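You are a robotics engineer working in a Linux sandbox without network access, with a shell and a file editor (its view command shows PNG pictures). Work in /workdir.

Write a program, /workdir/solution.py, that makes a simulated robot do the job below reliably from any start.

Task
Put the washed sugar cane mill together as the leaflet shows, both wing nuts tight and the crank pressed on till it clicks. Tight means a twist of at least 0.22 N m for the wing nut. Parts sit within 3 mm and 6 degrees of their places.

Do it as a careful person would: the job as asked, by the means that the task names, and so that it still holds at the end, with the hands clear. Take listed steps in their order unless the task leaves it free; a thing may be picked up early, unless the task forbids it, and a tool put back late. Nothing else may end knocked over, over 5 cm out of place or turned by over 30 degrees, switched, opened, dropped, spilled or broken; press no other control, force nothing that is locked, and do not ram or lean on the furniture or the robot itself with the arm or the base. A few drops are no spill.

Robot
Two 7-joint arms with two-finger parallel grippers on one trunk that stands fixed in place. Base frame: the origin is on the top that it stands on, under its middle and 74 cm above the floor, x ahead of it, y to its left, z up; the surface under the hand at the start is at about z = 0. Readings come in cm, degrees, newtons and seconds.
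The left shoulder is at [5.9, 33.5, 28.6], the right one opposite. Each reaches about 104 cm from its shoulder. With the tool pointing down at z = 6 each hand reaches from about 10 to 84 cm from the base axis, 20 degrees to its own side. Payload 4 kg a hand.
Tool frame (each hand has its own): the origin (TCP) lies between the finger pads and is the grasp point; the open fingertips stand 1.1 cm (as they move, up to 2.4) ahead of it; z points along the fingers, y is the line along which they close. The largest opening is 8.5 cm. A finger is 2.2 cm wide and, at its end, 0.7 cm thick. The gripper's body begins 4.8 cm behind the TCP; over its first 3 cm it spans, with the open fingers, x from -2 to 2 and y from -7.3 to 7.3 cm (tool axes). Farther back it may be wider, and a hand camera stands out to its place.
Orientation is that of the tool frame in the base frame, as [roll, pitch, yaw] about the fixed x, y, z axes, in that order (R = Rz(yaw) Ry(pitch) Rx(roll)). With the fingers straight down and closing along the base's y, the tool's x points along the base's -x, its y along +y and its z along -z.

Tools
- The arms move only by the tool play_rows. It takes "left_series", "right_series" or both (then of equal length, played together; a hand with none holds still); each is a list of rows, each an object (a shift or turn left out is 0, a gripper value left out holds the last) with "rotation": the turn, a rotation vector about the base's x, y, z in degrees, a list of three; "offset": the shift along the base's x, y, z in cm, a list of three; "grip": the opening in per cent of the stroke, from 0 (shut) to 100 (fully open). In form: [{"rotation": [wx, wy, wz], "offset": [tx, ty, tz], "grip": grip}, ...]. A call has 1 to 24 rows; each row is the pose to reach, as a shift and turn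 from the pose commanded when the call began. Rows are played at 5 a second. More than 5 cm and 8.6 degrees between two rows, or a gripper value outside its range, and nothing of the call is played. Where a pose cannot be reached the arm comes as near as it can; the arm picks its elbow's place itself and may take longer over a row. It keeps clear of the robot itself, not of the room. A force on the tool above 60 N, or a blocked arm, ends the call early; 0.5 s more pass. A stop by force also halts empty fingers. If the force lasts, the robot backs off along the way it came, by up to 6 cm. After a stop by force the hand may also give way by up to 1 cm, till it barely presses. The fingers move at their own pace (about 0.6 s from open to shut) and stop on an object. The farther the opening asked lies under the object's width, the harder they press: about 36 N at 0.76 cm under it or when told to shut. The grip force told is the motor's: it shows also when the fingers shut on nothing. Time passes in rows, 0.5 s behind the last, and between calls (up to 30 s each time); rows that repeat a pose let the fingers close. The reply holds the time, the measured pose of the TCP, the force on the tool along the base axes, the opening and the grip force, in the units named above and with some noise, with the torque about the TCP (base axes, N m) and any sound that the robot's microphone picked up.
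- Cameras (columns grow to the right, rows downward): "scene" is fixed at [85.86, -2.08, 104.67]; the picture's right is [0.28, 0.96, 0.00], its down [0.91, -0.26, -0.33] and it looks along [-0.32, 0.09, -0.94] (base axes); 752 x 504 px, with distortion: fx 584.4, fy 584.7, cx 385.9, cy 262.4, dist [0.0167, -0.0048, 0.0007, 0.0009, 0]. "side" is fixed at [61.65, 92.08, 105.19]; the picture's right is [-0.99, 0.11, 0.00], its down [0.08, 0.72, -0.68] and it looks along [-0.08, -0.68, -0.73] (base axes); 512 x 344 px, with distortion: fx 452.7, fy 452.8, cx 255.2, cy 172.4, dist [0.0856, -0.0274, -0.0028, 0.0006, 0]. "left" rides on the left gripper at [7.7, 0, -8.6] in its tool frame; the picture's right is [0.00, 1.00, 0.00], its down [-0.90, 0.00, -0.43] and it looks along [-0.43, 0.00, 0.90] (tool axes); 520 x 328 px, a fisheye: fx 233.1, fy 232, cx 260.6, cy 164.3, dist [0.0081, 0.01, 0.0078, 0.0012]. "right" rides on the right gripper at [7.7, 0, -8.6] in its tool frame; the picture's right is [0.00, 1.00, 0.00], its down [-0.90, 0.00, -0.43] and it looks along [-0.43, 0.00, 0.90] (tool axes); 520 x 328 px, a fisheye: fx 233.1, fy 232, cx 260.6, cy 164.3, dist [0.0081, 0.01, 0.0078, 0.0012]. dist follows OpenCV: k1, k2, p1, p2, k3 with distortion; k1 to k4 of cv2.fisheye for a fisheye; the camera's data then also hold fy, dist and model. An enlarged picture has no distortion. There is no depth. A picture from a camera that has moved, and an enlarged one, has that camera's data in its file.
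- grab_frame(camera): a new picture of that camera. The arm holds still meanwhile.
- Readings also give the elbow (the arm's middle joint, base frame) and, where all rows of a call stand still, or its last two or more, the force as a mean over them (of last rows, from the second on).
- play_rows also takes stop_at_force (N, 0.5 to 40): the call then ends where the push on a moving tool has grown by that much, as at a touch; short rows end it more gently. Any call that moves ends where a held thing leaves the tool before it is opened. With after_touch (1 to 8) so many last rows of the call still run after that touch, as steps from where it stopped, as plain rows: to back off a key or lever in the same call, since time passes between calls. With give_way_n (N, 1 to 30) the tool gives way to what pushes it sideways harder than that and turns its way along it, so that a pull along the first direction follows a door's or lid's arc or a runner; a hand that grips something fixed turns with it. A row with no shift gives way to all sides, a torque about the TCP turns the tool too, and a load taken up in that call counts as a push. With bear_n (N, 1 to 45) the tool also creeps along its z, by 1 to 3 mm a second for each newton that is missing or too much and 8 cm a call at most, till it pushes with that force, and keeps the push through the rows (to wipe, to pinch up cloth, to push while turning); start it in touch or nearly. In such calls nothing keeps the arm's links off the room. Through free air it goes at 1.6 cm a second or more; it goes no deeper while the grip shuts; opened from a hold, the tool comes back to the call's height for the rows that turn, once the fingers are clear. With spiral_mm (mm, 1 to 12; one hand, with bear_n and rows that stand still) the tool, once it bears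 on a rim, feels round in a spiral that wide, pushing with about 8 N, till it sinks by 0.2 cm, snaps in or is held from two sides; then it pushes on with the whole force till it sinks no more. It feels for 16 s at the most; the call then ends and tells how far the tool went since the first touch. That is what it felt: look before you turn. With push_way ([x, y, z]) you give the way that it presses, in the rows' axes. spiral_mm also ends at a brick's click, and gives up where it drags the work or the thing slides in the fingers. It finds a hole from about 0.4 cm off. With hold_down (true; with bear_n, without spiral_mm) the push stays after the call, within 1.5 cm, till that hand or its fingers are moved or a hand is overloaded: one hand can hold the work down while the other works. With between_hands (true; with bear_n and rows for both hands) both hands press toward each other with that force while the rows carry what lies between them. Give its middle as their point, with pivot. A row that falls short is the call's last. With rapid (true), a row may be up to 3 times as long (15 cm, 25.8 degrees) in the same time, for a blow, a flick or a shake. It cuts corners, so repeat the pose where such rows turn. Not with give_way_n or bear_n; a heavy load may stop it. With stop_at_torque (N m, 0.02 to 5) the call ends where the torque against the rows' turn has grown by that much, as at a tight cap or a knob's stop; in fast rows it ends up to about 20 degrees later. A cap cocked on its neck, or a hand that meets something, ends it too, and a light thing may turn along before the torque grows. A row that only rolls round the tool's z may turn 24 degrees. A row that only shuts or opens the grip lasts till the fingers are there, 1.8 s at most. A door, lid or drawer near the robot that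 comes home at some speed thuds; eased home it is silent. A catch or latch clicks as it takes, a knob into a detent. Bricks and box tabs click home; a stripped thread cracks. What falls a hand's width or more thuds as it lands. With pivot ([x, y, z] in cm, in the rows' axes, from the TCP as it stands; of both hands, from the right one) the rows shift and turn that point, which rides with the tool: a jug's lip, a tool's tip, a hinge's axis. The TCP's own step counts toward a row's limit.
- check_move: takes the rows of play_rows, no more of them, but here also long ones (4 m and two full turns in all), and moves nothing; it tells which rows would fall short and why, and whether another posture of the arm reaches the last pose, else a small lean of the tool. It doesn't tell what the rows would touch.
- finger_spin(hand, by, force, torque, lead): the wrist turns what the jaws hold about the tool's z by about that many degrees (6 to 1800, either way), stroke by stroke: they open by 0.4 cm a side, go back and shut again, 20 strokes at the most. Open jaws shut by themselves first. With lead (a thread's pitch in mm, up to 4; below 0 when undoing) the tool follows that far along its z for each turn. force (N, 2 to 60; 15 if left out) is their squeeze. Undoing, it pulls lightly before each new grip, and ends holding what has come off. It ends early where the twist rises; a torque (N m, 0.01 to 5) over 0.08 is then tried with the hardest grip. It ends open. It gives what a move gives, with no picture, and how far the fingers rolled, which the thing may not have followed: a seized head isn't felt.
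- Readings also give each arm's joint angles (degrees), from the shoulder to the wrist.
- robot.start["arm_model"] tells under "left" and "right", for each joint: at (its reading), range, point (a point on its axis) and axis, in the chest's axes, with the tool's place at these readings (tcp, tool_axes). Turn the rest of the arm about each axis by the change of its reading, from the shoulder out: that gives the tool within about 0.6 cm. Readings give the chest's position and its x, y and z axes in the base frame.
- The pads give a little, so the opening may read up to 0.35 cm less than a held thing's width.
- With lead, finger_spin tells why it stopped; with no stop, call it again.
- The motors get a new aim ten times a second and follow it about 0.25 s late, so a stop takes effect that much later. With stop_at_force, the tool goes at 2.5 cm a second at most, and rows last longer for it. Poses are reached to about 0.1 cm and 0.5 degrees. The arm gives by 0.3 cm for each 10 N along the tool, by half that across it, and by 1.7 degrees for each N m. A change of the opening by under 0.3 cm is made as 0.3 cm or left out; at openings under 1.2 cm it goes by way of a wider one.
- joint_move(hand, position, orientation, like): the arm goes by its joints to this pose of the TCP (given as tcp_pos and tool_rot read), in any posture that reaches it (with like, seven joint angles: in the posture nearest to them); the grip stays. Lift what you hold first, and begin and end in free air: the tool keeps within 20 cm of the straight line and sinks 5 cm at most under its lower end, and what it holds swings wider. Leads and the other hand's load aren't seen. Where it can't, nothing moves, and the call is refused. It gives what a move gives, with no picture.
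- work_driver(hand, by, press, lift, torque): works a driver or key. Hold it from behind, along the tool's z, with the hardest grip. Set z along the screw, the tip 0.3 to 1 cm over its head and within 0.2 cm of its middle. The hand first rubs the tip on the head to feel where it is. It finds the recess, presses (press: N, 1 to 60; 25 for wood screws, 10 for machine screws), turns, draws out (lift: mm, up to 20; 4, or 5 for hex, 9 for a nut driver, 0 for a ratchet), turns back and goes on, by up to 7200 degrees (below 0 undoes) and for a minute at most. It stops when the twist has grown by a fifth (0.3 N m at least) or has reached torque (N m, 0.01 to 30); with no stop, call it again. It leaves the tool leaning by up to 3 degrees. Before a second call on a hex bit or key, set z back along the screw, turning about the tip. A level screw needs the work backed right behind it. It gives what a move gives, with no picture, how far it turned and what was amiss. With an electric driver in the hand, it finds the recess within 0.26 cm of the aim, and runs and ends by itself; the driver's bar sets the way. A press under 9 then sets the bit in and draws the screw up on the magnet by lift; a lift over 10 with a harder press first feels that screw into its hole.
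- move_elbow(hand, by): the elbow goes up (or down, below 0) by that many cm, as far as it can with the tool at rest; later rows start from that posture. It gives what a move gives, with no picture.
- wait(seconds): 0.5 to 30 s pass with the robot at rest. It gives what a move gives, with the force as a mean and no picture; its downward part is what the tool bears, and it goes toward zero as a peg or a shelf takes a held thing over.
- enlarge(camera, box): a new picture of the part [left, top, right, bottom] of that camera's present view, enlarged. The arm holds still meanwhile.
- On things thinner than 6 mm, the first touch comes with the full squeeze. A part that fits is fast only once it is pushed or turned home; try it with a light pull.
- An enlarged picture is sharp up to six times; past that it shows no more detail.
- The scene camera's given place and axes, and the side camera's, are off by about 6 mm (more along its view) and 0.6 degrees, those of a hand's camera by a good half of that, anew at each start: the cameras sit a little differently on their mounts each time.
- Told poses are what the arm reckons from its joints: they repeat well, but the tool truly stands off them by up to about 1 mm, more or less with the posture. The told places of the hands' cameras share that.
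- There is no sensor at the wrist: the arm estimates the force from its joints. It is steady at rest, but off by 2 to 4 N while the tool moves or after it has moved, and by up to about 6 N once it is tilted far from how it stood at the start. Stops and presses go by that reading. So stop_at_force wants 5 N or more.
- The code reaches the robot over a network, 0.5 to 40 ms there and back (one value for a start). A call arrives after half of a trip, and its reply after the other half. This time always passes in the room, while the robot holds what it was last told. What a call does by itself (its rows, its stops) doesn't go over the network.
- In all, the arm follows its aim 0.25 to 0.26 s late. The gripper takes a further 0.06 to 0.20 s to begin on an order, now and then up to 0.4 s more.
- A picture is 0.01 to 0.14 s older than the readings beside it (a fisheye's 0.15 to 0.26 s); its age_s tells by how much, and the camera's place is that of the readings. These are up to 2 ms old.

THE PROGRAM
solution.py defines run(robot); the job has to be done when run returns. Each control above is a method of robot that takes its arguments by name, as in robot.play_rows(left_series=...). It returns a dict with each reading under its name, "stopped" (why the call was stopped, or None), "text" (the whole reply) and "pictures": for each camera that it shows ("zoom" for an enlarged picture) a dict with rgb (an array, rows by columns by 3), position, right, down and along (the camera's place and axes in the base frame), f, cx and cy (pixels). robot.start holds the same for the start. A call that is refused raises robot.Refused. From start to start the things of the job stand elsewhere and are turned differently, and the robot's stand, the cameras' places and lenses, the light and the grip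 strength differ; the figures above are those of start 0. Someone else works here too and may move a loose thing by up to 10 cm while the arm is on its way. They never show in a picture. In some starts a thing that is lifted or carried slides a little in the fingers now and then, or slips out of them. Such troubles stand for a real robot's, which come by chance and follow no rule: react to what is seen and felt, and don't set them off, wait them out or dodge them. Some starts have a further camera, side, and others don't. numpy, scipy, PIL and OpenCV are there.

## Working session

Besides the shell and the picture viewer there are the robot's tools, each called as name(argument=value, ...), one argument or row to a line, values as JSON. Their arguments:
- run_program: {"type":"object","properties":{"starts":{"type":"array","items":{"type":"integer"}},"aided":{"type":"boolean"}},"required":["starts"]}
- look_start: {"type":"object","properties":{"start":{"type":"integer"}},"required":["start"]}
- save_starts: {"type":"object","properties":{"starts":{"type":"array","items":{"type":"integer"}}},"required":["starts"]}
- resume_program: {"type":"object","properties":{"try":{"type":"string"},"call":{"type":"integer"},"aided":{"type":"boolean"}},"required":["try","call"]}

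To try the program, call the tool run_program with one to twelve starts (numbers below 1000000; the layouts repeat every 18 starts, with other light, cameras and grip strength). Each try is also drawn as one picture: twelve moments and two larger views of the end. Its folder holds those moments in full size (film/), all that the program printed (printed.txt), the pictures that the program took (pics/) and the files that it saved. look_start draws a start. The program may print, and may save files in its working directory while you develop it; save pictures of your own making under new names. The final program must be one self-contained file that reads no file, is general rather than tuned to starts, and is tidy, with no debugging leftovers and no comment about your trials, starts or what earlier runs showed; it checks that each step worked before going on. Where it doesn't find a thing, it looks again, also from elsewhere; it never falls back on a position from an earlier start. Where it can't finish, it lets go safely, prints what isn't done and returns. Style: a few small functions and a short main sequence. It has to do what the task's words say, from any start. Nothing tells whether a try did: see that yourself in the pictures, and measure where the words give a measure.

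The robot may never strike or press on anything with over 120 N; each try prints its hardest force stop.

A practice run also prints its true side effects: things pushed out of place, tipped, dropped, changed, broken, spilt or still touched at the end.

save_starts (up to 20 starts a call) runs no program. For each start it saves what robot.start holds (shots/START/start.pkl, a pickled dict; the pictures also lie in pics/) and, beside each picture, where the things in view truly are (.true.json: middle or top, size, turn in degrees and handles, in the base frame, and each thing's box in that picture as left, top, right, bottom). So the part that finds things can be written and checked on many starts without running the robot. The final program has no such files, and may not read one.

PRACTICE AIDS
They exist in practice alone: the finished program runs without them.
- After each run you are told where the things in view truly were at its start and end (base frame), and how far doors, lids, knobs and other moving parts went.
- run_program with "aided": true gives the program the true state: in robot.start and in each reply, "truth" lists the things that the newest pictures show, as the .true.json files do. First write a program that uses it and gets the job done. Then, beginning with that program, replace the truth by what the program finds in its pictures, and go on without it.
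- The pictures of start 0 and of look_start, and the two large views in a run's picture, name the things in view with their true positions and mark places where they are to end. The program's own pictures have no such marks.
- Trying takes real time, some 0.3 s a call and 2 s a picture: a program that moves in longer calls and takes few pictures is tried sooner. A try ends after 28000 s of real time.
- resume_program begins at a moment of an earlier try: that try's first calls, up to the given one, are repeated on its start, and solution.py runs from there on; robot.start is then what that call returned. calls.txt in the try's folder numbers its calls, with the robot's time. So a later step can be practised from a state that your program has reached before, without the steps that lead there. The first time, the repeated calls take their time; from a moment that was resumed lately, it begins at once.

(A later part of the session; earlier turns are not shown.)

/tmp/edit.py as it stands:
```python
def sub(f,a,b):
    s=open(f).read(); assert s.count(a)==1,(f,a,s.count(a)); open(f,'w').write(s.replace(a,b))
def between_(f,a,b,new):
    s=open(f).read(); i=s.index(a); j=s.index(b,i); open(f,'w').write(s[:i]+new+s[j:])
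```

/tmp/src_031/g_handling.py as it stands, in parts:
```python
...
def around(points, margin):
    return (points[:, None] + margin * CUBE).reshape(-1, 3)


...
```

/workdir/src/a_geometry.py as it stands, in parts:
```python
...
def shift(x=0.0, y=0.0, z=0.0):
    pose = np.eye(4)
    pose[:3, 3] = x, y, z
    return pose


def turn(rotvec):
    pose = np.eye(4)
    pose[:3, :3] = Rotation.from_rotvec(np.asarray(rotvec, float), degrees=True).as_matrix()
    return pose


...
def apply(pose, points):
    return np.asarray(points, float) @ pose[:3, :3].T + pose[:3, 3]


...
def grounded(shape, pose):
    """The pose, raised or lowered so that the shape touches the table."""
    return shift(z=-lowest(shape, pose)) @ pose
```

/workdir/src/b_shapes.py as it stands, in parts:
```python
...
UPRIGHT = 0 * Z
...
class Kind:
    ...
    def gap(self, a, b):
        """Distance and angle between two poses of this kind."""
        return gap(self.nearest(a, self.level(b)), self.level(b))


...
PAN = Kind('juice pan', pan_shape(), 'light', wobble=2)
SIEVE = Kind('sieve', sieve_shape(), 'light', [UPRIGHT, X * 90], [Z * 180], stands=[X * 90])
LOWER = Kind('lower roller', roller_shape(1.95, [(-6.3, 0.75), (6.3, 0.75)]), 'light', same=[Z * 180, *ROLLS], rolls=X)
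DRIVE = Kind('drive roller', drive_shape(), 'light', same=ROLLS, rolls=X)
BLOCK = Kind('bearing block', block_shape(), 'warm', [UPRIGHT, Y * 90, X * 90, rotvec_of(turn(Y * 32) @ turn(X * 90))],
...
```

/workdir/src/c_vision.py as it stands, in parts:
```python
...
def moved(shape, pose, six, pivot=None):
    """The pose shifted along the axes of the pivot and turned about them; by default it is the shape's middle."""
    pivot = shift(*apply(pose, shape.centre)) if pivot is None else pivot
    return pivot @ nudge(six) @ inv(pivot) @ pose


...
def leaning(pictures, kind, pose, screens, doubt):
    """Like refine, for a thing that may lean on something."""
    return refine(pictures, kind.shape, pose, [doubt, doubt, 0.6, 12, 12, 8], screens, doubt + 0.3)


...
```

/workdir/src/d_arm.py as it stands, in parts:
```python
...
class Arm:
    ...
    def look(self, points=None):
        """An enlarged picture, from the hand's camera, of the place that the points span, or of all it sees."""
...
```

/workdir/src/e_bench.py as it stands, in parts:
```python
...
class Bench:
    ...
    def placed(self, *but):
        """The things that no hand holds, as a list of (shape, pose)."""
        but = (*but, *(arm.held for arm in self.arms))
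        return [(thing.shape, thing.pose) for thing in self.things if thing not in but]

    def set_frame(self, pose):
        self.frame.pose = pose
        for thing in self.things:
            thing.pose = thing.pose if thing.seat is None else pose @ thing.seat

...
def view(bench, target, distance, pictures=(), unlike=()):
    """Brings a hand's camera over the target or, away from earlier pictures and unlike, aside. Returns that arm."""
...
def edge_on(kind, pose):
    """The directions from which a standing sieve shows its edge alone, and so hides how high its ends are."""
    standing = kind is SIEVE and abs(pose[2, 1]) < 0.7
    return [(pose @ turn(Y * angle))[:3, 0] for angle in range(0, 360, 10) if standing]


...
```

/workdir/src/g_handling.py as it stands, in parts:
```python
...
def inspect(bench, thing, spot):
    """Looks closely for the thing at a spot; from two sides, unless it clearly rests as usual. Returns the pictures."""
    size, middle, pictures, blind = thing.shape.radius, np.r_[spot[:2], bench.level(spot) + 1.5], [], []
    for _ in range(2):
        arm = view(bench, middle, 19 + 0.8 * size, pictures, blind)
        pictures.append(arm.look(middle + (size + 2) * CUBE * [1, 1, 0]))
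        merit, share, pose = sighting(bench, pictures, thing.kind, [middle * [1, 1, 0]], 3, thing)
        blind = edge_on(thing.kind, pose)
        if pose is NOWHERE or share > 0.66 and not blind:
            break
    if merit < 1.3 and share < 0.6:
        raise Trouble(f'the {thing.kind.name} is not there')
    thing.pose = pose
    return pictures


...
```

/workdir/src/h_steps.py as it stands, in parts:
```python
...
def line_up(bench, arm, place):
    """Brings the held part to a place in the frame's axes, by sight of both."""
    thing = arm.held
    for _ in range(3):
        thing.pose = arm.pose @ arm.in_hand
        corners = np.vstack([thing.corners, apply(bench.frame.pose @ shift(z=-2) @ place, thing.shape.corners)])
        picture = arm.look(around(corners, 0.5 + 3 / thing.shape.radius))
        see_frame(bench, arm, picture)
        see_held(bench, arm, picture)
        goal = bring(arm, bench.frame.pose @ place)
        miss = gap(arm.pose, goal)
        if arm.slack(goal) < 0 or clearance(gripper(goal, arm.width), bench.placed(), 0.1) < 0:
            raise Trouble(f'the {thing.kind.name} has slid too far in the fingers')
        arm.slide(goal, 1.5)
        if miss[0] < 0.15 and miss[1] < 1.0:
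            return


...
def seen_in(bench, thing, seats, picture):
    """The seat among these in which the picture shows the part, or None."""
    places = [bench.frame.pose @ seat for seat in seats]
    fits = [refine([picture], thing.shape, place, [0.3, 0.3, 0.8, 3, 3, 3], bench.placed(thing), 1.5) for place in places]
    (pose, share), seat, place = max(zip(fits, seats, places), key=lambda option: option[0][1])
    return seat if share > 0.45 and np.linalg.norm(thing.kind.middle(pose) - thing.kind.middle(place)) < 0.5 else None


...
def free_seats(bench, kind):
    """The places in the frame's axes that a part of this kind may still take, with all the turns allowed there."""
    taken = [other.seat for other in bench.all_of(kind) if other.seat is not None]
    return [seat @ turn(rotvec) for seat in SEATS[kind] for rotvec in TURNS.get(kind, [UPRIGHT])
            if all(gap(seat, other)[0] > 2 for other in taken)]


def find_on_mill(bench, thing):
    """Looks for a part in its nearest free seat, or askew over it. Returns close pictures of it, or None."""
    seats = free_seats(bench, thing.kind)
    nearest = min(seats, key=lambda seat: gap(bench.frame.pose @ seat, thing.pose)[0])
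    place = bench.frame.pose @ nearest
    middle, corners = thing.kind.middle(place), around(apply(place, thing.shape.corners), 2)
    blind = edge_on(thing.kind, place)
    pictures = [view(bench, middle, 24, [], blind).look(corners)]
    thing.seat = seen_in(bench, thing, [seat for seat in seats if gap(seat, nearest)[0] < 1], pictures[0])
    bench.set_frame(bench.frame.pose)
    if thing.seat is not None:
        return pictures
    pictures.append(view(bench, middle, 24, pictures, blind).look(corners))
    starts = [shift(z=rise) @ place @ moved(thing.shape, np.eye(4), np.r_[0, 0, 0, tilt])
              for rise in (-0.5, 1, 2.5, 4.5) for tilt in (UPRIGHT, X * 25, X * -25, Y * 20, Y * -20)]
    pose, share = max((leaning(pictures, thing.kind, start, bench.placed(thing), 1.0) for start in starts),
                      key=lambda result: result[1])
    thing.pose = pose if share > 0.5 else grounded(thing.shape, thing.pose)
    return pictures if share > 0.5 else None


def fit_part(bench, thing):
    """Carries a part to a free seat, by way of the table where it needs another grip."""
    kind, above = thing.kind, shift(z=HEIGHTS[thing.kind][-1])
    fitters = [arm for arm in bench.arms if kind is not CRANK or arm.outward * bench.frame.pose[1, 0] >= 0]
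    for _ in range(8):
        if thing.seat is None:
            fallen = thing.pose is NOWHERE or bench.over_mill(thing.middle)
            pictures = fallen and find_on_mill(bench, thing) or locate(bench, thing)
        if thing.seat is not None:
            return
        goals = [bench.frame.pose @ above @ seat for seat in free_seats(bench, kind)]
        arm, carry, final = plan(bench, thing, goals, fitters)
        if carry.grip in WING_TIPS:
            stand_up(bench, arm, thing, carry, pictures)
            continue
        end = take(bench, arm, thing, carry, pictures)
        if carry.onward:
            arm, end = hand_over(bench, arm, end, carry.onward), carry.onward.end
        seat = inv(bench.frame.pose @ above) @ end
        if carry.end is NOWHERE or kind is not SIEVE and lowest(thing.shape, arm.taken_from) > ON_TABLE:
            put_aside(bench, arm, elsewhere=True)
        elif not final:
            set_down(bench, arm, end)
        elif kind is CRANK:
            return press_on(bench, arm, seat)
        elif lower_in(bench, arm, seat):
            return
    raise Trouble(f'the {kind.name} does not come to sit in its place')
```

```bash
cd /workdir; cat src/c_vision.py; cat m_all.py m_one.py dev_watch.py
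```

```text
# ---------------------------------------------------------------- fitting shapes to pictures


class Picture:
    """An undistorted picture. Its pose is the told one with the camera's true mount."""

    def __init__(self, data, mount, screens=()):
        self.data, self.mount, self.screens = data, mount, list(screens)
        self.told = axes(data['position'], data['down'], data['along'])
        self.f, self.middle = data['f'], np.array([data['cx'], data['cy']])
        self.size = np.array(data['rgb'].shape[1::-1])

    @property
    def pose(self):
        return self.told @ self.mount

    def channels(self):
        return (cv2.GaussianBlur(channel.astype(np.float32), (0, 0), 0.8) for channel in cv2.split(self.data['rgb']))

    def layers(self):
        """Brightness and two hues, in which edges show alike."""
        red, green, blue = self.channels()
        total = red + green + blue
        return cv2.merge([np.sqrt(total / 3 + 4) * 0.1, *((hue - green) * 1.5 / (total + 40) for hue in (blue, red))])

    def colours(self):
        """A mask for each class of colour."""
        red, green, blue = (channel + 12 for channel in self.channels())
        masks = {'blue': (blue > 1.2 * green) & (blue > 1.55 * red), 'warm': (red > 1.4 * blue) & (red > green),
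                 'green': (green > 1.03 * np.maximum(red, blue)) & (green ** 2 > 1.3 * red * blue)}
        grey = ~(masks['blue'] | masks['warm'] | masks['green'])
        table = np.median(green[masks['green']]) if masks['green'].mean() > 0.02 else 130
        light = np.clip((green / table - 0.65) / 0.25, 0, 1).astype(np.float16)
        return {**masks, 'light': grey * light, 'dark': grey * (1 - light)}

    def grain(self, point):
        """How many cm a pixel spans at this point."""
        return np.linalg.norm(self.pose[:3, 3] - point) / self.f

    def shrunk(self, scale):
        if scale >= 1:
            return self
        rgb = cv2.resize(self.data['rgb'], None, fx=scale, fy=scale, interpolation=cv2.INTER_AREA)
        cx, cy = (self.middle + 0.5) * scale - 0.5
        return Picture({**self.data, 'rgb': rgb, 'f': self.f * scale, 'cx': cx, 'cy': cy}, self.mount, self.screens)

    def cropped(self, points, margin):
        """The part of the picture that reaches by margin pixels beyond these points."""
        pixels = self.project(points)
        left, top = np.clip(pixels.min(0) - margin, 0, self.size - 100).astype(int)
        right, bottom = np.clip(pixels.max(0) + margin, (left + 100, top + 100), self.size).astype(int)
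        rgb, (cx, cy) = self.data['rgb'][top:bottom, left:right], self.middle - (left, top)
        return Picture({**self.data, 'rgb': rgb, 'cx': cx, 'cy': cy}, self.mount, self.screens)

    def project(self, points, pose=None):
        local = apply(inv(self.pose if pose is None else pose), points)
        return local[..., :2] / np.maximum(local[..., 2:], 0.1) * self.f + self.middle

    def on_level(self, pixels, height):
        """Where the rays of these pixels meet the level plane at that height."""
        rays = np.insert((np.asarray(pixels, float) - self.middle) / self.f, 2, 1.0, axis=-1) @ self.pose[:3, :3].T
        return self.pose[:3, 3] + rays * (height - self.pose[2, 3]) / np.minimum(rays[..., 2:], -1e-3)

    def holds(self, pixels, border=3):
        return ((pixels >= border) & (pixels < self.size - 1 - border)).all(-1)

    def covered(self, placed, margin=0):
        """A mask of the pixels that these (shape, pose) cover, wider by margin pixels."""
        mask = np.zeros(self.size[::-1], np.uint8)
        for shape, pose in placed:
            for solid in shape.solids:
                ahead = apply(inv(self.pose) @ pose, solid)[:, 2] > 0.5
                if ahead.sum() > 2:
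                    outline = self.project(apply(pose, solid[ahead])).clip(-1e4, 1e4).round().astype(np.int32)
                    cv2.fillConvexPoly(mask, cv2.convexHull(outline), 1)
        return cv2.dilate(mask, np.ones((2 * int(margin) + 1,) * 2)) > 0

    def outline(self, shape, pose, most):
        """The edge points of a placed shape that face the camera: points, pixels, normals, weights."""
        eye = self.pose[:3, 3]
        points, directions, weights = shape.seen_edges(apply(inv(pose), eye), most)
        world = apply(pose, points)
        pixels = self.project(world)
        along = self.project(apply(pose, points + 0.01 * directions)) - pixels
        length = np.linalg.norm(along, axis=1) + 1e-9
        weights = weights * np.minimum(1, length * np.linalg.norm(world - eye, axis=1) / (0.01 * self.f))
        return points, pixels, along[:, ::-1] * [1, -1] / length[:, None], weights

    def edges(self, shape, pose, screens=()):
        """The part of the outline that lies in the picture and behind no screen."""
        outline = self.outline(shape, pose, 1500)
        keep = self.holds(outline[1])
        for other, place in (*self.screens, *screens):
            back = inv(place)
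            keep[keep] = other.entry(apply(back, self.pose[:3, 3]), apply(back @ pose, outline[0][keep]), 0.06) > 1
        return [column[keep] for column in outline]

    def match(self, pixels, normals, reach):
        """How far along its normal each edge point finds an edge, and how clear that edge is."""
        line = pixels[:, None] + np.arange(-reach - 2, reach + 3)[:, None] * normals[:, None]
        aside = normals[:, None, ::-1] * [1, -1]
        profile = sum(cv2.remap(self.layers, (line + k * aside).astype(np.float32), None, cv2.INTER_LINEAR,
                                borderMode=cv2.BORDER_REPLICATE) for k in (-1.5, 0, 1.5)) / 3
        slope = np.linalg.norm(profile[:, 2:] - profile[:, :-2], axis=2)
        before, here, after = slope[:, :-2], slope[:, 1:-1], slope[:, 2:]
        steps = np.arange(-reach, reach + 1)
        merit = np.where((here >= before) & (here > after), here, 0) * np.exp(-0.7 * (steps / reach) ** 2)
        row, best = np.arange(len(pixels)), merit.argmax(1)
        a, b, c = before[row, best], here[row, best], after[row, best]
        offset = steps[best] + np.clip(0.5 * (a - c) / np.minimum(a - 2 * b + c, -1e-9), -0.5, 0.5)
        return offset, np.clip((b - 0.02) / 0.06, 0, 1) * (merit[row, best] > 0)


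def fit(scene, spread, reaches, start=0.0):
    """Finds the numbers that lay shapes on the edges in pictures.

    scene(numbers) lists (picture, camera pose, shape, shape pose, screens); spread holds the expected
    size of each number. Returns the numbers and, for each entry, the share of edges that it confirms.
    """
    spread = np.asarray(spread, float)
    scaled = start / spread
    for reach in reaches:
        found = []
        for picture, camera, shape, pose, screens in scene(scaled * spread):
            back = picture.pose @ inv(camera)
            points, pixels, normals, weights = picture.edges(shape, back @ pose, screens)
            offset, clear = picture.match(pixels, normals, reach) if len(points) else (weights, weights)
            found.append((points, normals, (pixels * normals).sum(1) + offset, weights, clear))
        weights, clear = (np.concatenate([entry[k] for entry in found]) for k in (3, 4))

        def misses(trial):
            return np.concatenate([(picture.project(apply(pose, points), camera) * normals).sum(1) - goal
                                   for (picture, camera, _, pose, _), (points, normals, goal, _, _)
                                   in zip(scene(trial * spread), found)])

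        left = misses(scaled)
        slopes = np.array([misses(scaled + step) - left for step in np.eye(len(spread)) * 0.01]).T * 100
        for width in np.maximum(0.7, reach * np.array([1.0, 0.6, 0.4, 0.3, 0.3])):
            trust = weights * clear / (1 + (left / width) ** 2) ** 2 / (width + 1) ** 2
            step = -np.linalg.solve(slopes.T @ (slopes * trust[:, None]) + np.eye(len(spread)),
                                    slopes.T @ (trust * left) + scaled)
            scaled, left = scaled + step, left + slopes @ step
    ends = np.cumsum([len(entry[0]) for entry in found])[:-1]
    confirmed = np.split(weights * clear / (1 + (left / 1.5) ** 4), ends)
    return scaled * spread, [part.sum() / (whole.sum() + 8) for part, whole in zip(confirmed, np.split(weights, ends))]


def moved(shape, pose, six, pivot=None):
    """The pose shifted along the axes of the pivot and turned about them; by default it is the shape's middle."""
    pivot = shift(*apply(pose, shape.centre)) if pivot is None else pivot
    return pivot @ nudge(six) @ inv(pivot) @ pose


def refine(pictures, shape, pose, spread, screens, doubt, pivot=None):
    """The pose, within about doubt cm of the given one, at which the shape best fits the pictures.

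    Also returns the share of its edges that the worst of the pictures confirms.
    """
    middle, results = apply(pose, shape.centre), []
    pictures = [picture.cropped(apply(pose, shape.corners), (2 + 4 * doubt) / picture.grain(middle)) for picture in pictures]
    finest = min(picture.grain(middle) for picture in pictures)
    levels = [[picture.shrunk(picture.grain(middle) / grain) for picture in pictures]
              for grain in (*[doubt / k for k in (4, 10, 25) if doubt / k > 1.4 * finest], finest)]
    for first in range(min(2, len(levels))):
        six = np.zeros(6)
        for level in levels[first:]:
            six, shares = fit(lambda n: [(p, p.pose, shape, moved(shape, pose, n, pivot), screens) for p in level],
                              spread, (5, 4, 3, 2), six)
        results.append((moved(shape, pose, six, pivot), min(shares)))
    return max(results, key=lambda result: result[1])


def at_rest(pictures, kind, pose, screens, doubt):
    """Like refine, for a thing that rests on the table or on a board."""
    roll, way = kind.wobble, X
    if kind.can_roll(pose):
        roll, way = 12, pose[:3, :3] @ kind.rolls
    spread = [doubt, doubt, 0.02 + 0.05 * kind.wobble, roll, kind.wobble, 5]
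    return refine(pictures, kind.shape, pose, spread, screens, doubt, axes(kind.middle(pose), np.cross(Z, way), Z))


def leaning(pictures, kind, pose, screens, doubt):
    """Like refine, for a thing that may lean on something."""
    return refine(pictures, kind.shape, pose, [doubt, doubt, 0.6, 12, 12, 8], screens, doubt + 0.3)


# ---------------------------------------------------------------- searching pictures for shapes

class Clues:
    """Small maps of where a picture shows the colours of a kind, and edges in eight directions."""

    def __init__(self, picture, kind, area, cell, hidden):
        scale = min(1.0, picture.grain(area) * 20 / kind.shape.radius)
        self.picture, self.kind = picture.shrunk(scale), kind
        self.half = int(cell / self.picture.grain(area)) + 1
        free, colour = (cv2.resize(mask.astype(np.float32), None, fx=scale, fy=scale, interpolation=cv2.INTER_AREA)
                        for mask in (~hidden, sum(picture.colours[name] for name in kind.colours) * ~hidden))
        dx, dy = (cv2.Sobel(self.picture.layers, cv2.CV_32F, *order, scale=0.25) for order in ((1, 0), (0, 1)))
        side = 2 * self.half + 1
        maps = np.zeros((10, *np.add(free.shape, 2 * side)), np.float32)
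        maps[9] = 1
        inner = maps[:, side:-side, side:-side]
        inner[8], inner[9] = colour, 1 - free
        for k, angle in enumerate(np.arange(8, dtype=np.float32) * np.pi / 8):
            across, along = (np.linalg.norm(dx * np.cos(a) + dy * np.sin(a), axis=2) for a in (angle, angle + np.pi / 2))
            inner[k] = cv2.GaussianBlur(np.clip((across - 1.2 * along - 0.015) / 0.06, 0, 1) * free, (0, 0), 0.8)
        self.windows = np.lib.stride_tricks.sliding_window_view(maps, (side, side), (1, 2))

    def mean(self, layer, pixels):
        """The mean of a map over the pixels, for every shift of them within the cell."""
        column, row = np.clip(pixels.round().astype(int) + self.half + 1, 0, np.array(self.windows.shape[2:0:-1]) - 1).T
        return self.windows[layer, row, column].sum(0) / max(len(row), 1)

    def likeness(self, pose, top):
        """How like the thing the picture is, for every shift from this pose within the cell."""
        picture, shape = self.picture, self.kind.shape
        pixels, normals = picture.outline(shape, pose, 70)[1:3]
        direction = np.round(np.arctan2(normals[:, 1], normals[:, 0]) * 8 / np.pi).astype(int) % 8
        around = np.vstack([pixels + 2.5 * normals, pixels - 2.5 * normals])
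        eye, far = (apply(inv(pose), p) for p in (picture.pose[:3, 3], picture.on_level(around, -20.0)))
        around = around[shape.entry(eye, far, picture.grain(pose[:3, 3])) > 1]
        inside = picture.project(apply(pose, top))
        seen = 1 - 0.6 * self.mean(9, inside)
        filled = self.mean(8, inside) - 1.3 * self.mean(8, around)
        return filled * (0.5 * seen + self.mean(direction, pixels)) / seen ** 2

    def best_shift(self, pose, top):
        likeness, middle = self.likeness(pose, top), self.kind.middle(pose)
        peak = np.unravel_index(likeness.argmax(), likeness.shape)
        there = self.picture.on_level(self.picture.project(middle) + peak[::-1] - self.half, middle[2])
        return likeness[peak], shift(*(there - middle)) @ pose

    def search(self, spots, rests, count):
        """The likeliest rough poses of the thing near the spots, in any of these rests and turned any way."""
        kind, best = self.kind, []
        spots = [spot for spot in spots if self.mean(8, self.picture.project([spot])).sum() > 0.1 * min(self.half, 15) ** 2]
        hits = [self.best_shift(shift(*spot) @ turn(Z * yaw) @ rest, top)
                for rest in rests for top in [kind.shape.top(rest)] for spot in spots for yaw in range(0, 360, 8)]
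        for likeness, pose in sorted(hits, key=lambda hit: -hit[0])[:200]:
            new = all(np.any(np.array(kind.gap(pose, other)) > (0.2 * kind.shape.radius, 15)) for other in best)
            if new and likeness > 0.15 and len(best) < count:
                best.append(pose)
        return best


def mosaic(tiles):
    """One picture's data from enlarged parts of the same view."""
    f = tiles[0]['f']
    corners = np.array([(np.array(corner) - (tile['cx'], tile['cy'])) * f / tile['f']
                        for tile in tiles for corner in ((0, 0), tile['rgb'].shape[1::-1])])
    low = corners.min(0)
    width, height = (corners.max(0) - low).astype(int)
    rgb = np.zeros((height, width, 3), np.uint8)
    for tile in tiles:
        k = f / tile['f']
        cv2.warpAffine(tile['rgb'], np.c_[k * np.eye(2), -k * np.array([tile['cx'], tile['cy']]) - low], (width, height),
                       rgb, cv2.INTER_LINEAR, cv2.BORDER_TRANSPARENT)
    return {**tiles[0], 'rgb': rgb, 'cx': -low[0], 'cy': -low[1]}


def table_outline(picture):
    """The outline of the green table top, as far as the picture shows it."""
    green = cv2.morphologyEx(picture.colours['green'].astype(np.uint8), cv2.MORPH_OPEN, np.ones((7, 7)))
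    patches = cv2.findContours(green, cv2.RETR_EXTERNAL, cv2.CHAIN_APPROX_SIMPLE)[0]
    large = [patch for patch in patches if cv2.contourArea(patch) > 0.15 * max(map(cv2.contourArea, patches))]
    return picture.on_level(cv2.convexHull(np.vstack(large))[:, 0], 0.0)[:, :2].astype(np.float32)
_run = run
def dev_main(bench):
    if not BLOB:
        init = Bench.__init__
        def keep(self, robot): init(self, robot); DEV['bench'] = self
        Bench.__init__ = keep
        return _run(bench.robot)
    for kind in SEATS:
        for thing in bench.all_of(kind):
            if thing.seat is None: attempt(bench, 5, fit_part, thing)
            if kind is NUT and thing.seat[2, 3] > NUT_HOME + 0.01: attempt(bench, 2, tighten, thing)
    for arm in bench.arms:
        attempt(bench, 2, park, arm)
    say('ALL DONE')
def dev_main(bench):
    attempt(bench, 5, fit_part, bench.all_of(SIEVE)[0])
    say('ALL DONE')
watch('calibrate', lambda r, bench, arm: say('calibrated', arm.side, six(arm.mount), dev_truth(bench.frame)))
_fit = fit
def fit(scene, spread, reaches, start=0.0):
    r = _fit(scene, spread, reaches, start)
    DEV['last'] = (scene, r)
    return r
def show_last(tag):
    scene, (numbers, shares) = DEV['last']
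    ims = {}
    for pic, cam, shape, pose, screens in scene(numbers):
        ims.setdefault(id(pic), (pic, []))[1].append((shape, pic.pose @ inv(cam) @ pose, screens))
    ims = [dev_overlay(*v) for v in ims.values()]
    h = max(i.shape[0] for i in ims)
    dev_save(tag, [np.pad(i, ((0, h - i.shape[0]), (0, 0), (0, 0))) for i in ims])
    return np.round(shares, 2).tolist()
watch('calibrate', lambda r, bench, arm: say('   shares', show_last('cal')))
watch('sighting', lambda r, bench, pictures, kind, *a: say('sighting', kind.name, len(pictures), (round(float(r[0]), 2), round(float(r[1]), 2)), dev_truth(Thing(kind, r[2])) if r[2] is not NOWHERE else ''))
def _added(r, bench, picture, kind, *a):
    t = bench.things[-1]
    if kind is SIEVE:
        say('final', [(t.kind.name, dev_truth(t)) for t in bench.things])
        dev_save('survey', [cv2.resize(dev_overlay(picture, [(t.shape, t.pose, []) for t in bench.things]), None, fx=1, fy=1)])
watch('add_best', _added)
watch('add_leaflet', lambda r, bench, p: say('leaflet', dev_truth(bench.things[-1])))
def _refined(r, pictures, shape, pose, spread, screens, doubt, pivot=None):
    caller = sys._getframe(2).f_code.co_name
    if caller in ('at_rest', 'leaning'): caller = sys._getframe(3).f_code.co_name
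    if caller == '<listcomp>': caller = 'sits'
    if caller == '<genexpr>': caller = sys._getframe(3).f_code.co_name.replace('see_', '')
    if caller == 'fit_held' or caller == 'seen_in' and shape is NUT.shape and r[1] < 0.45: return
    if caller in ('sighting', 'calibrate', 'add_leaflet', 'find_on_mill') or sys._getframe(4).f_code.co_name == 'find_on_mill' and caller != 'seen_in': return
    name = [v.name for v in _G.values() if isinstance(v, Kind) and v.shape is shape]
    pv = shift(*apply(pose, shape.centre)) if pivot is None else pivot
    d = six(inv(pv) @ r[0] @ inv(pose) @ pv)
    ims = [dev_overlay(p, [(shape, r[0], screens)]) for p in pictures]
    dev_save(caller, ims)
    kind = [v for v in _G.values() if isinstance(v, Kind) and v.shape is shape]
    say('  ', caller, name, 'moved', d, 'share', round(r[1], 2), 'fig', DEV['fig'], dev_truth(Thing(kind[0], r[0])) if kind and shape is not FRAME.shape else '')
    open(f"f{DEV['fig']:03d}.pkl", 'wb').write(dumps((pictures, shape, pose, spread, screens, doubt, pivot, r)))
watch('refine', _refined)
watch('inspect', lambda r, bench, thing, spot: r and dev_save('inspect', [dev_overlay(p, [(thing.shape, thing.pose, [])]) for p in r]))
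watch('plan', lambda r, bench, thing, goal, fitters: say('plan', thing.kind.name, r[0].side, 'grip', 99 if r[1].grip in WING_TIPS else (GRIPS[thing.kind]+[r[1].grip]).index(r[1].grip), 'final', r[2], 'pick', r[0].posture(r[1].start @ r[1].grip.pose).round().tolist(), 'put', r[0].posture(r[1].end @ r[1].grip.pose).round().tolist(), six(r[1].end)[:3]))
watch('take', lambda r, bench, arm, thing, carry, first: say('taken', thing.kind.name, 'width', arm.width, 'force', arm.reading('gripper_force'), arm.reading('wrist_force').tolist(), 'in hand', six(arm.in_hand @ carry.grip.pose)))
_sw = Arm.set_width
def _set_width(self, w):
    _sw(self, w)
    if w in (0, 3.15, 6.9) and sys._getframe(1).f_code.co_name != 'tighten': say('   shut to', self.width, self.reading('wrist_force').tolist())
Arm.set_width = _set_width
watch('let_go', before=lambda bench, arm: arm.held and say('let go at', six(inv(DEV['bench'].frame.pose) @ arm.pose @ arm.in_hand), 'z', round((arm.pose @ arm.in_hand)[2, 3], 2), 'force', arm.reading('wrist_force').tolist()))
def dev_elbow(arm): return round(float(np.linalg.norm(arm.reading('elbow') - arm.links(arm.posture(arm.pose))[1][:3, 3])), 1)
def dev_state(arm, tag): say(tag, six(inv(DEV['bench'].frame.pose) @ arm.pose @ arm.in_hand), 'F', arm.reading('wrist_force').tolist(), 'T', arm.reading('wrist_torque').tolist(), 'w', arm.width, 'roll', arm.posture(arm.pose).round()[5], 'elbow', dev_elbow(arm), arm.readings['time_s'])
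watch('seen_in', lambda r, bench, thing, seat, pic: r is not None or say('PRINT NOT SITTING', thing.kind.name))
watch('is_tight', lambda r, arm: dev_state(arm, f'tight {r}'), lambda arm: dev_state(arm, 'stopped'))

def print(*a, **k): (isinstance(sys.exc_info()[1], (Trouble, type(None))) or traceback.print_exc(file=_LOG), say('PRINT', *a)) if 'file' not in k else __import__('builtins').print(*a, **k)
watch('bear', lambda r, arm, way, force: dev_state(arm, f'bear {force} went {r:.2f}'))
watch('hold_mill', lambda r, bench, arm: say('holder', arm.posture(arm.pose).round().tolist(), arm.reading('wrist_force').tolist()))
watch('add_best', lambda r, bench, picture, kind: say('merit', kind.name, round(float(r), 2)))
_cnt = {}
watch('fit_part', lambda r, bench, thing: checkpoint(bench, thing.kind.name.split()[-1]))
watch('tighten', lambda r, bench, thing: checkpoint(bench, 'tight'))
watch('survey', lambda r, bench: checkpoint(bench, 'survey'))

watch('stand_up', lambda r, bench, arm, nut, *a: dev_state(arm, 'stood up'))
def dev_true(thing, where):
    names = [n for n in DEV['truth'] if thing.kind.name.split()[-1] in n and thing.kind.name.split()[0] in n]
    c = [v for n in names for v in DEV['truth'][n].values() if v[0] == DEV['n']]
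    return min(c, key=lambda v: np.linalg.norm(where - v[1]['centre']))[1] if c else None
def _heldwatch(f):
  def g(bench, arm, picture):
    thing, before = arm.held, arm.in_hand
    t = dev_true(thing, thing.kind.middle(arm.pose @ before))
    try: f(bench, arm, picture)
    finally:
        dev_save('held', [dev_overlay(picture, [(thing.shape, arm.pose @ arm.bias @ arm.in_hand, bench.placed())])])
        open(f"h{DEV['fig']:03d}.pkl", 'wb').write(dumps((picture, thing.kind, arm.pose, before, arm.width, bench.placed(), t, (), DEV.get('takes', 0))))
        d = inv(arm.pose)[:3, :3] @ (thing.kind.middle(arm.pose @ arm.in_hand) - t['centre']) if t else np.zeros(3)
        say('   held', thing.kind.name, 'moved', six(arm.in_hand @ inv(before))[3:], (thing.kind.middle(arm.in_hand) - thing.kind.middle(before)).round(2).tolist(), 'fig', DEV['fig'], 'toolerr', d.round(2).tolist(), 'bias', round(arm.bias[2, 3], 2), dev_truth(thing))
  return g
see_held, see_gripped = _heldwatch(see_held), _heldwatch(see_gripped)
def _track(name):
    for arm in (DEV['bench'].arms if 'bench' in DEV else []):
        key = 'track' + arm.side
        if not arm.held or arm.held.seat is not None: DEV.pop(key, 0); continue
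        t = dev_true(arm.held, arm.held.kind.middle(arm.pose @ arm.in_hand))
        if t:
            c = apply(inv(arm.pose), t['centre'])
            if key in DEV and np.linalg.norm(c - DEV[key]) > 0.2:
                say('SLIDE', arm.held.kind.name, (c - DEV[key]).round(2).tolist(), 'down in tool', (-arm.pose[2, :3]).round(1).tolist(), 'at', arm.pose[:3, 3].round().tolist(), t['yaw'], t['tilt'], sys._getframe(4).f_code.co_name); DEV[key] = c
            DEV.setdefault(key, c)
_call = Arm.call
def _c(self, control, **k):
    r = _call(self, control, **k); _track(control)
    e = dev_elbow(self)
    if e > 15 and control == 'play_rows' and DEV['n'] > 3: say('ELBOW', self.side, e, sys._getframe(4).f_code.co_name, self.posture(self.pose).round().tolist(), self.reading('elbow').round().tolist())
    return r
Arm.call = _c
watch('take', before=lambda *a: DEV.update(takes=DEV.get('takes', 0) + 1))

watch('hand_over', lambda r, bench, giver, pose, carry: say('PRINT handed over at', pose[:3, 3].round().tolist(), r.width, r.reading('wrist_force').tolist()))

watch('find_on_mill', lambda r, bench, thing: (say('PRINT on mill', thing.kind.name, bool(r), thing.seat is not None, dev_truth(thing)), r and dev_save('onmill', [dev_overlay(p, [(thing.shape, thing.pose, [])]) for p in r])))
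_twist = twist
def twist(arm):
    r = _twist(arm); say('      twist', round(float(r), 2), 'w', arm.width, 'grip', arm.reading('gripper_force')); return r
```

```bash
cd /workdir; cat /tmp/edit.py; cat > /tmp/e1.py <<'EOF'
import sys; sys.path.insert(0,'/tmp')
from edit import *
between_('/workdir/src/h_steps.py','def find_on_mill','def fit_part','''def find_on_mill(bench, thing):
    """Looks for a part in its nearest free seat, or askew over it. Returns close pictures of it, or None."""
    kind, frame, seats = thing.kind, bench.frame.pose, free_seats(bench, thing.kind)
    place = frame @ min(seats, key=lambda seat: gap(frame @ seat, thing.pose)[0])
    seats = [seat for seat in seats if gap(frame @ seat, place)[0] < 1]
    middle, corners, blind = kind.middle(place), around(apply(place, thing.shape.corners), 2), edge_on(kind, place)
    pictures = [view(bench, middle, 24, [], blind).look(corners)]
    thing.seat = None if blind else seen_in(bench, thing, seats, pictures[0])
    if thing.seat is None:
        pictures.append(view(bench, middle, 24, pictures, blind).look(corners))
        starts = [shift(z=rise) @ place @ moved(thing.shape, np.eye(4), np.r_[0, 0, 0, tilt])
                  for rise in (0, 1, 2.5, 4.5) for tilt in (UPRIGHT, X * 25, X * -25, Y * 20, Y * -20)]
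        pose, share = max((leaning(pictures, kind, start, bench.placed(thing), 1.0) for start in starts),
                          key=lambda result: result[1])
        thing.seat = next((seat for seat in seats if share > 0.35 and within(kind.gap(pose, frame @ seat), 0.45, 6)), None)
        if thing.seat is None and share < 0.5:
            thing.pose = grounded(thing.shape, thing.pose)
            return None
        thing.pose = pose
    bench.set_frame(frame)
    return pictures


''')
sub('/workdir/src/g_handling.py','if merit < 1.3 and share < 0.6:','if share < (0.6 if merit < 1.3 else 0.3):')
sub('/workdir/src/b_shapes.py','''[Z * 180], stands=[X * 90])
''','''[Z * 180], stands=[X * 90])
SIEVE.slants = [pose for pose in SIEVE.slants if pose[2, 2] > -0.4]
''')
EOF
grep -n "def gap" -A8 src/a_geometry.py; grep -n "gap(" src/*.py | grep "np.a[ln]"
```

```text
def sub(f,a,b):
    s=open(f).read(); assert s.count(a)==1,(f,a,s.count(a)); open(f,'w').write(s.replace(a,b))
def between_(f,a,b,new):
    s=open(f).read(); i=s.index(a); j=s.index(b,i); open(f,'w').write(s[:i]+new+s[j:])
71:def gap(a, b):
72-    """Distance and angle between two poses."""
73-    step = inv(a) @ b
74-    return np.linalg.norm(step[:3, 3]), np.linalg.norm(rotvec_of(step))
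75-
76-
77-def between(a, b, step, angle):
78-    """Poses on the straight way from a to b, at most step and angle apart; b is the last."""
79-    length, rotation = gap(a, b)[0], rotvec_of(b @ inv(a))
src/c_vision.py:242:            new = all(np.any(np.array(kind.gap(pose, other)) > (0.2 * kind.shape.radius, 15)) for other in best)
src/f_plans.py:74:    if any(np.all(np.array(gap(tool @ turn(Z * flip), miss)) < (0.5, 8)) for miss in bench.misses for flip in (0, 180)):
```

```bash
cd /workdir; python3 /tmp/e1.py; cat > /tmp/e2.py <<'EOF'
import sys; sys.path.insert(0,'/tmp')
from edit import *
sub('/workdir/src/a_geometry.py','''def between(a, b, step, angle):''','''def within(difference, length, angle):
    """Whether a gap is under this length and this angle."""
    return difference[0] < length and difference[1] < angle


def between(a, b, step, angle):''')
sub('/workdir/src/c_vision.py',"new = all(np.any(np.array(kind.gap(pose, other)) > (0.2 * kind.shape.radius, 15)) for other in best)","new = not any(within(kind.gap(pose, other), 0.2 * kind.shape.radius, 15) for other in best)")
sub('/workdir/src/f_plans.py',"if any(np.all(np.array(gap(tool @ turn(Z * flip), miss)) < (0.5, 8)) for miss in bench.misses for flip in (0, 180)):","if any(within(gap(tool @ turn(Z * flip), miss), 0.5, 8) for miss in bench.misses for flip in (0, 180)):")
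sub('/workdir/src/h_steps.py',"if miss[0] < 0.15 and miss[1] < 1.0:","if within(miss, 0.15, 1.0):")
EOF
python3 /tmp/e2.py; python3 build.py dev m_one.py /tmp/ck128.pkl; cat src/a_geometry.py | head -70
```

```text
2130 lines
"""Puts the sugar cane mill together in the leaflet's order.

Each thing is known by its shape, which is fitted to the edges in the cameras' pictures. A part is
taken with a grip that suits its seat, by way of the table or the other hand if need be, lined up by
sight, eased in by touch and checked. A step that goes wrong is begun again from a new look.
"""
import collections
import contextlib
import functools
import itertools

import cv2
import numpy as np
from scipy.sparse.csgraph import dijkstra
from scipy.spatial import ConvexHull
from scipy.spatial.transform import Rotation

# ---------------------------------------------------------------- poses (4 x 4, cm, degrees)

X, Y, Z = np.eye(3)


def unit(v):
    v = np.asarray(v, float)
    return v / np.linalg.norm(v, axis=-1, keepdims=True)


def shift(x=0.0, y=0.0, z=0.0):
    pose = np.eye(4)
    pose[:3, 3] = x, y, z
    return pose


def turn(rotvec):
    pose = np.eye(4)
    pose[:3, :3] = Rotation.from_rotvec(np.asarray(rotvec, float), degrees=True).as_matrix()
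    return pose


def nudge(six):
    """The pose of a shift and a rotation vector."""
    return shift(*six[:3]) @ turn(six[3:])


def axes(origin, y, z):
    """The pose at origin with the given z axis and with its y axis nearest to y."""
    z = unit(z)
    x = unit(np.cross(y, z))
    pose = shift(*origin)
    pose[:3, :3] = np.c_[x, np.cross(z, x), z]
    return pose


def flat(pose):
    """The nearest upright pose at height 0."""
    return axes(pose[:3, 3] * [1, 1, 0], pose[:3, 1], Z)


def inv(pose):
    return np.linalg.inv(pose)


def apply(pose, points):
    return np.asarray(points, float) @ pose[:3, :3].T + pose[:3, 3]


def rotvec_of(pose):
    return Rotation.from_matrix(pose[:3, :3]).as_rotvec(degrees=True)
```

resume_program(
  try="052_start128",
  call=192,
  aided=true,
)

```text
start 128: the program ran to its end; ended at 434 s after 117 calls; force stops 0; side effects: none; picture: runs/057_start128/film.png
truly, at the start (base frame, cm): blue mill frame middle [46.6, -2.5, 7.6], turned 128.0 degrees; juice pan middle [73.1, -34.9, 1.8], turned -59.0 degrees; sieve plate middle [67.2, -13.4, 2.9], turned 135.0 degrees; grooved lower roller middle [24.7, 17.3, 2.8], turned -135.0 degrees; fluted drive roller middle [18.5, 12.9, 2.8], turned -134.0 degrees; brass bearing block middle [71.3, -21.6, 2.4], turned 9.0 degrees; brass bearing block middle [56.8, -9.1, 1.6], turned -159.0 degrees; blue top plate middle [59.2, -28.5, 2.0], turned 91.0 degrees; wing nut middle [25.7, 29.9, 1.6], turned -60.0 degrees; wing nut middle [23.7, 37.7, 0.8], turned 111.0 degrees; mill crank middle [35.1, 23.3, 2.1], turned -134.0 degrees; long dark parts board middle [26.4, 20.5, 0.8], turned 136.0 degrees
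truly, at the end (base frame, cm): blue mill frame middle [46.6, -2.5, 7.6], turned 128.0 degrees; juice pan middle [46.8, -2.3, 2.5], turned 129.0 degrees; sieve plate middle [49.5, -0.1, 3.9], turned -51.0 degrees; grooved lower roller middle [24.7, 17.3, 2.8], turned -135.0 degrees; fluted drive roller middle [18.5, 12.9, 2.8], turned -134.0 degrees; brass bearing block middle [71.3, -21.6, 2.4], turned 9.0 degrees; brass bearing block middle [52.4, -13.4, 1.6], turned -155.0 degrees; blue top plate middle [59.2, -28.5, 2.0], turned 91.0 degrees; wing nut middle [25.7, 29.9, 1.6], turned -60.0 degrees; wing nut middle [23.7, 37.7, 0.8], turned 111.0 degrees; mill crank middle [35.1, 23.3, 2.1], turned -134.0 degrees; wide dark parts board middle [65.8, -22.6, 0.9], turned 135.0 degrees; cane mill leaflet middle [23.2, -23.1, 13.3], turned 129.0 degrees; long dark parts board middle [26.4, 20.5, 0.8], turned 136.0 degrees
```

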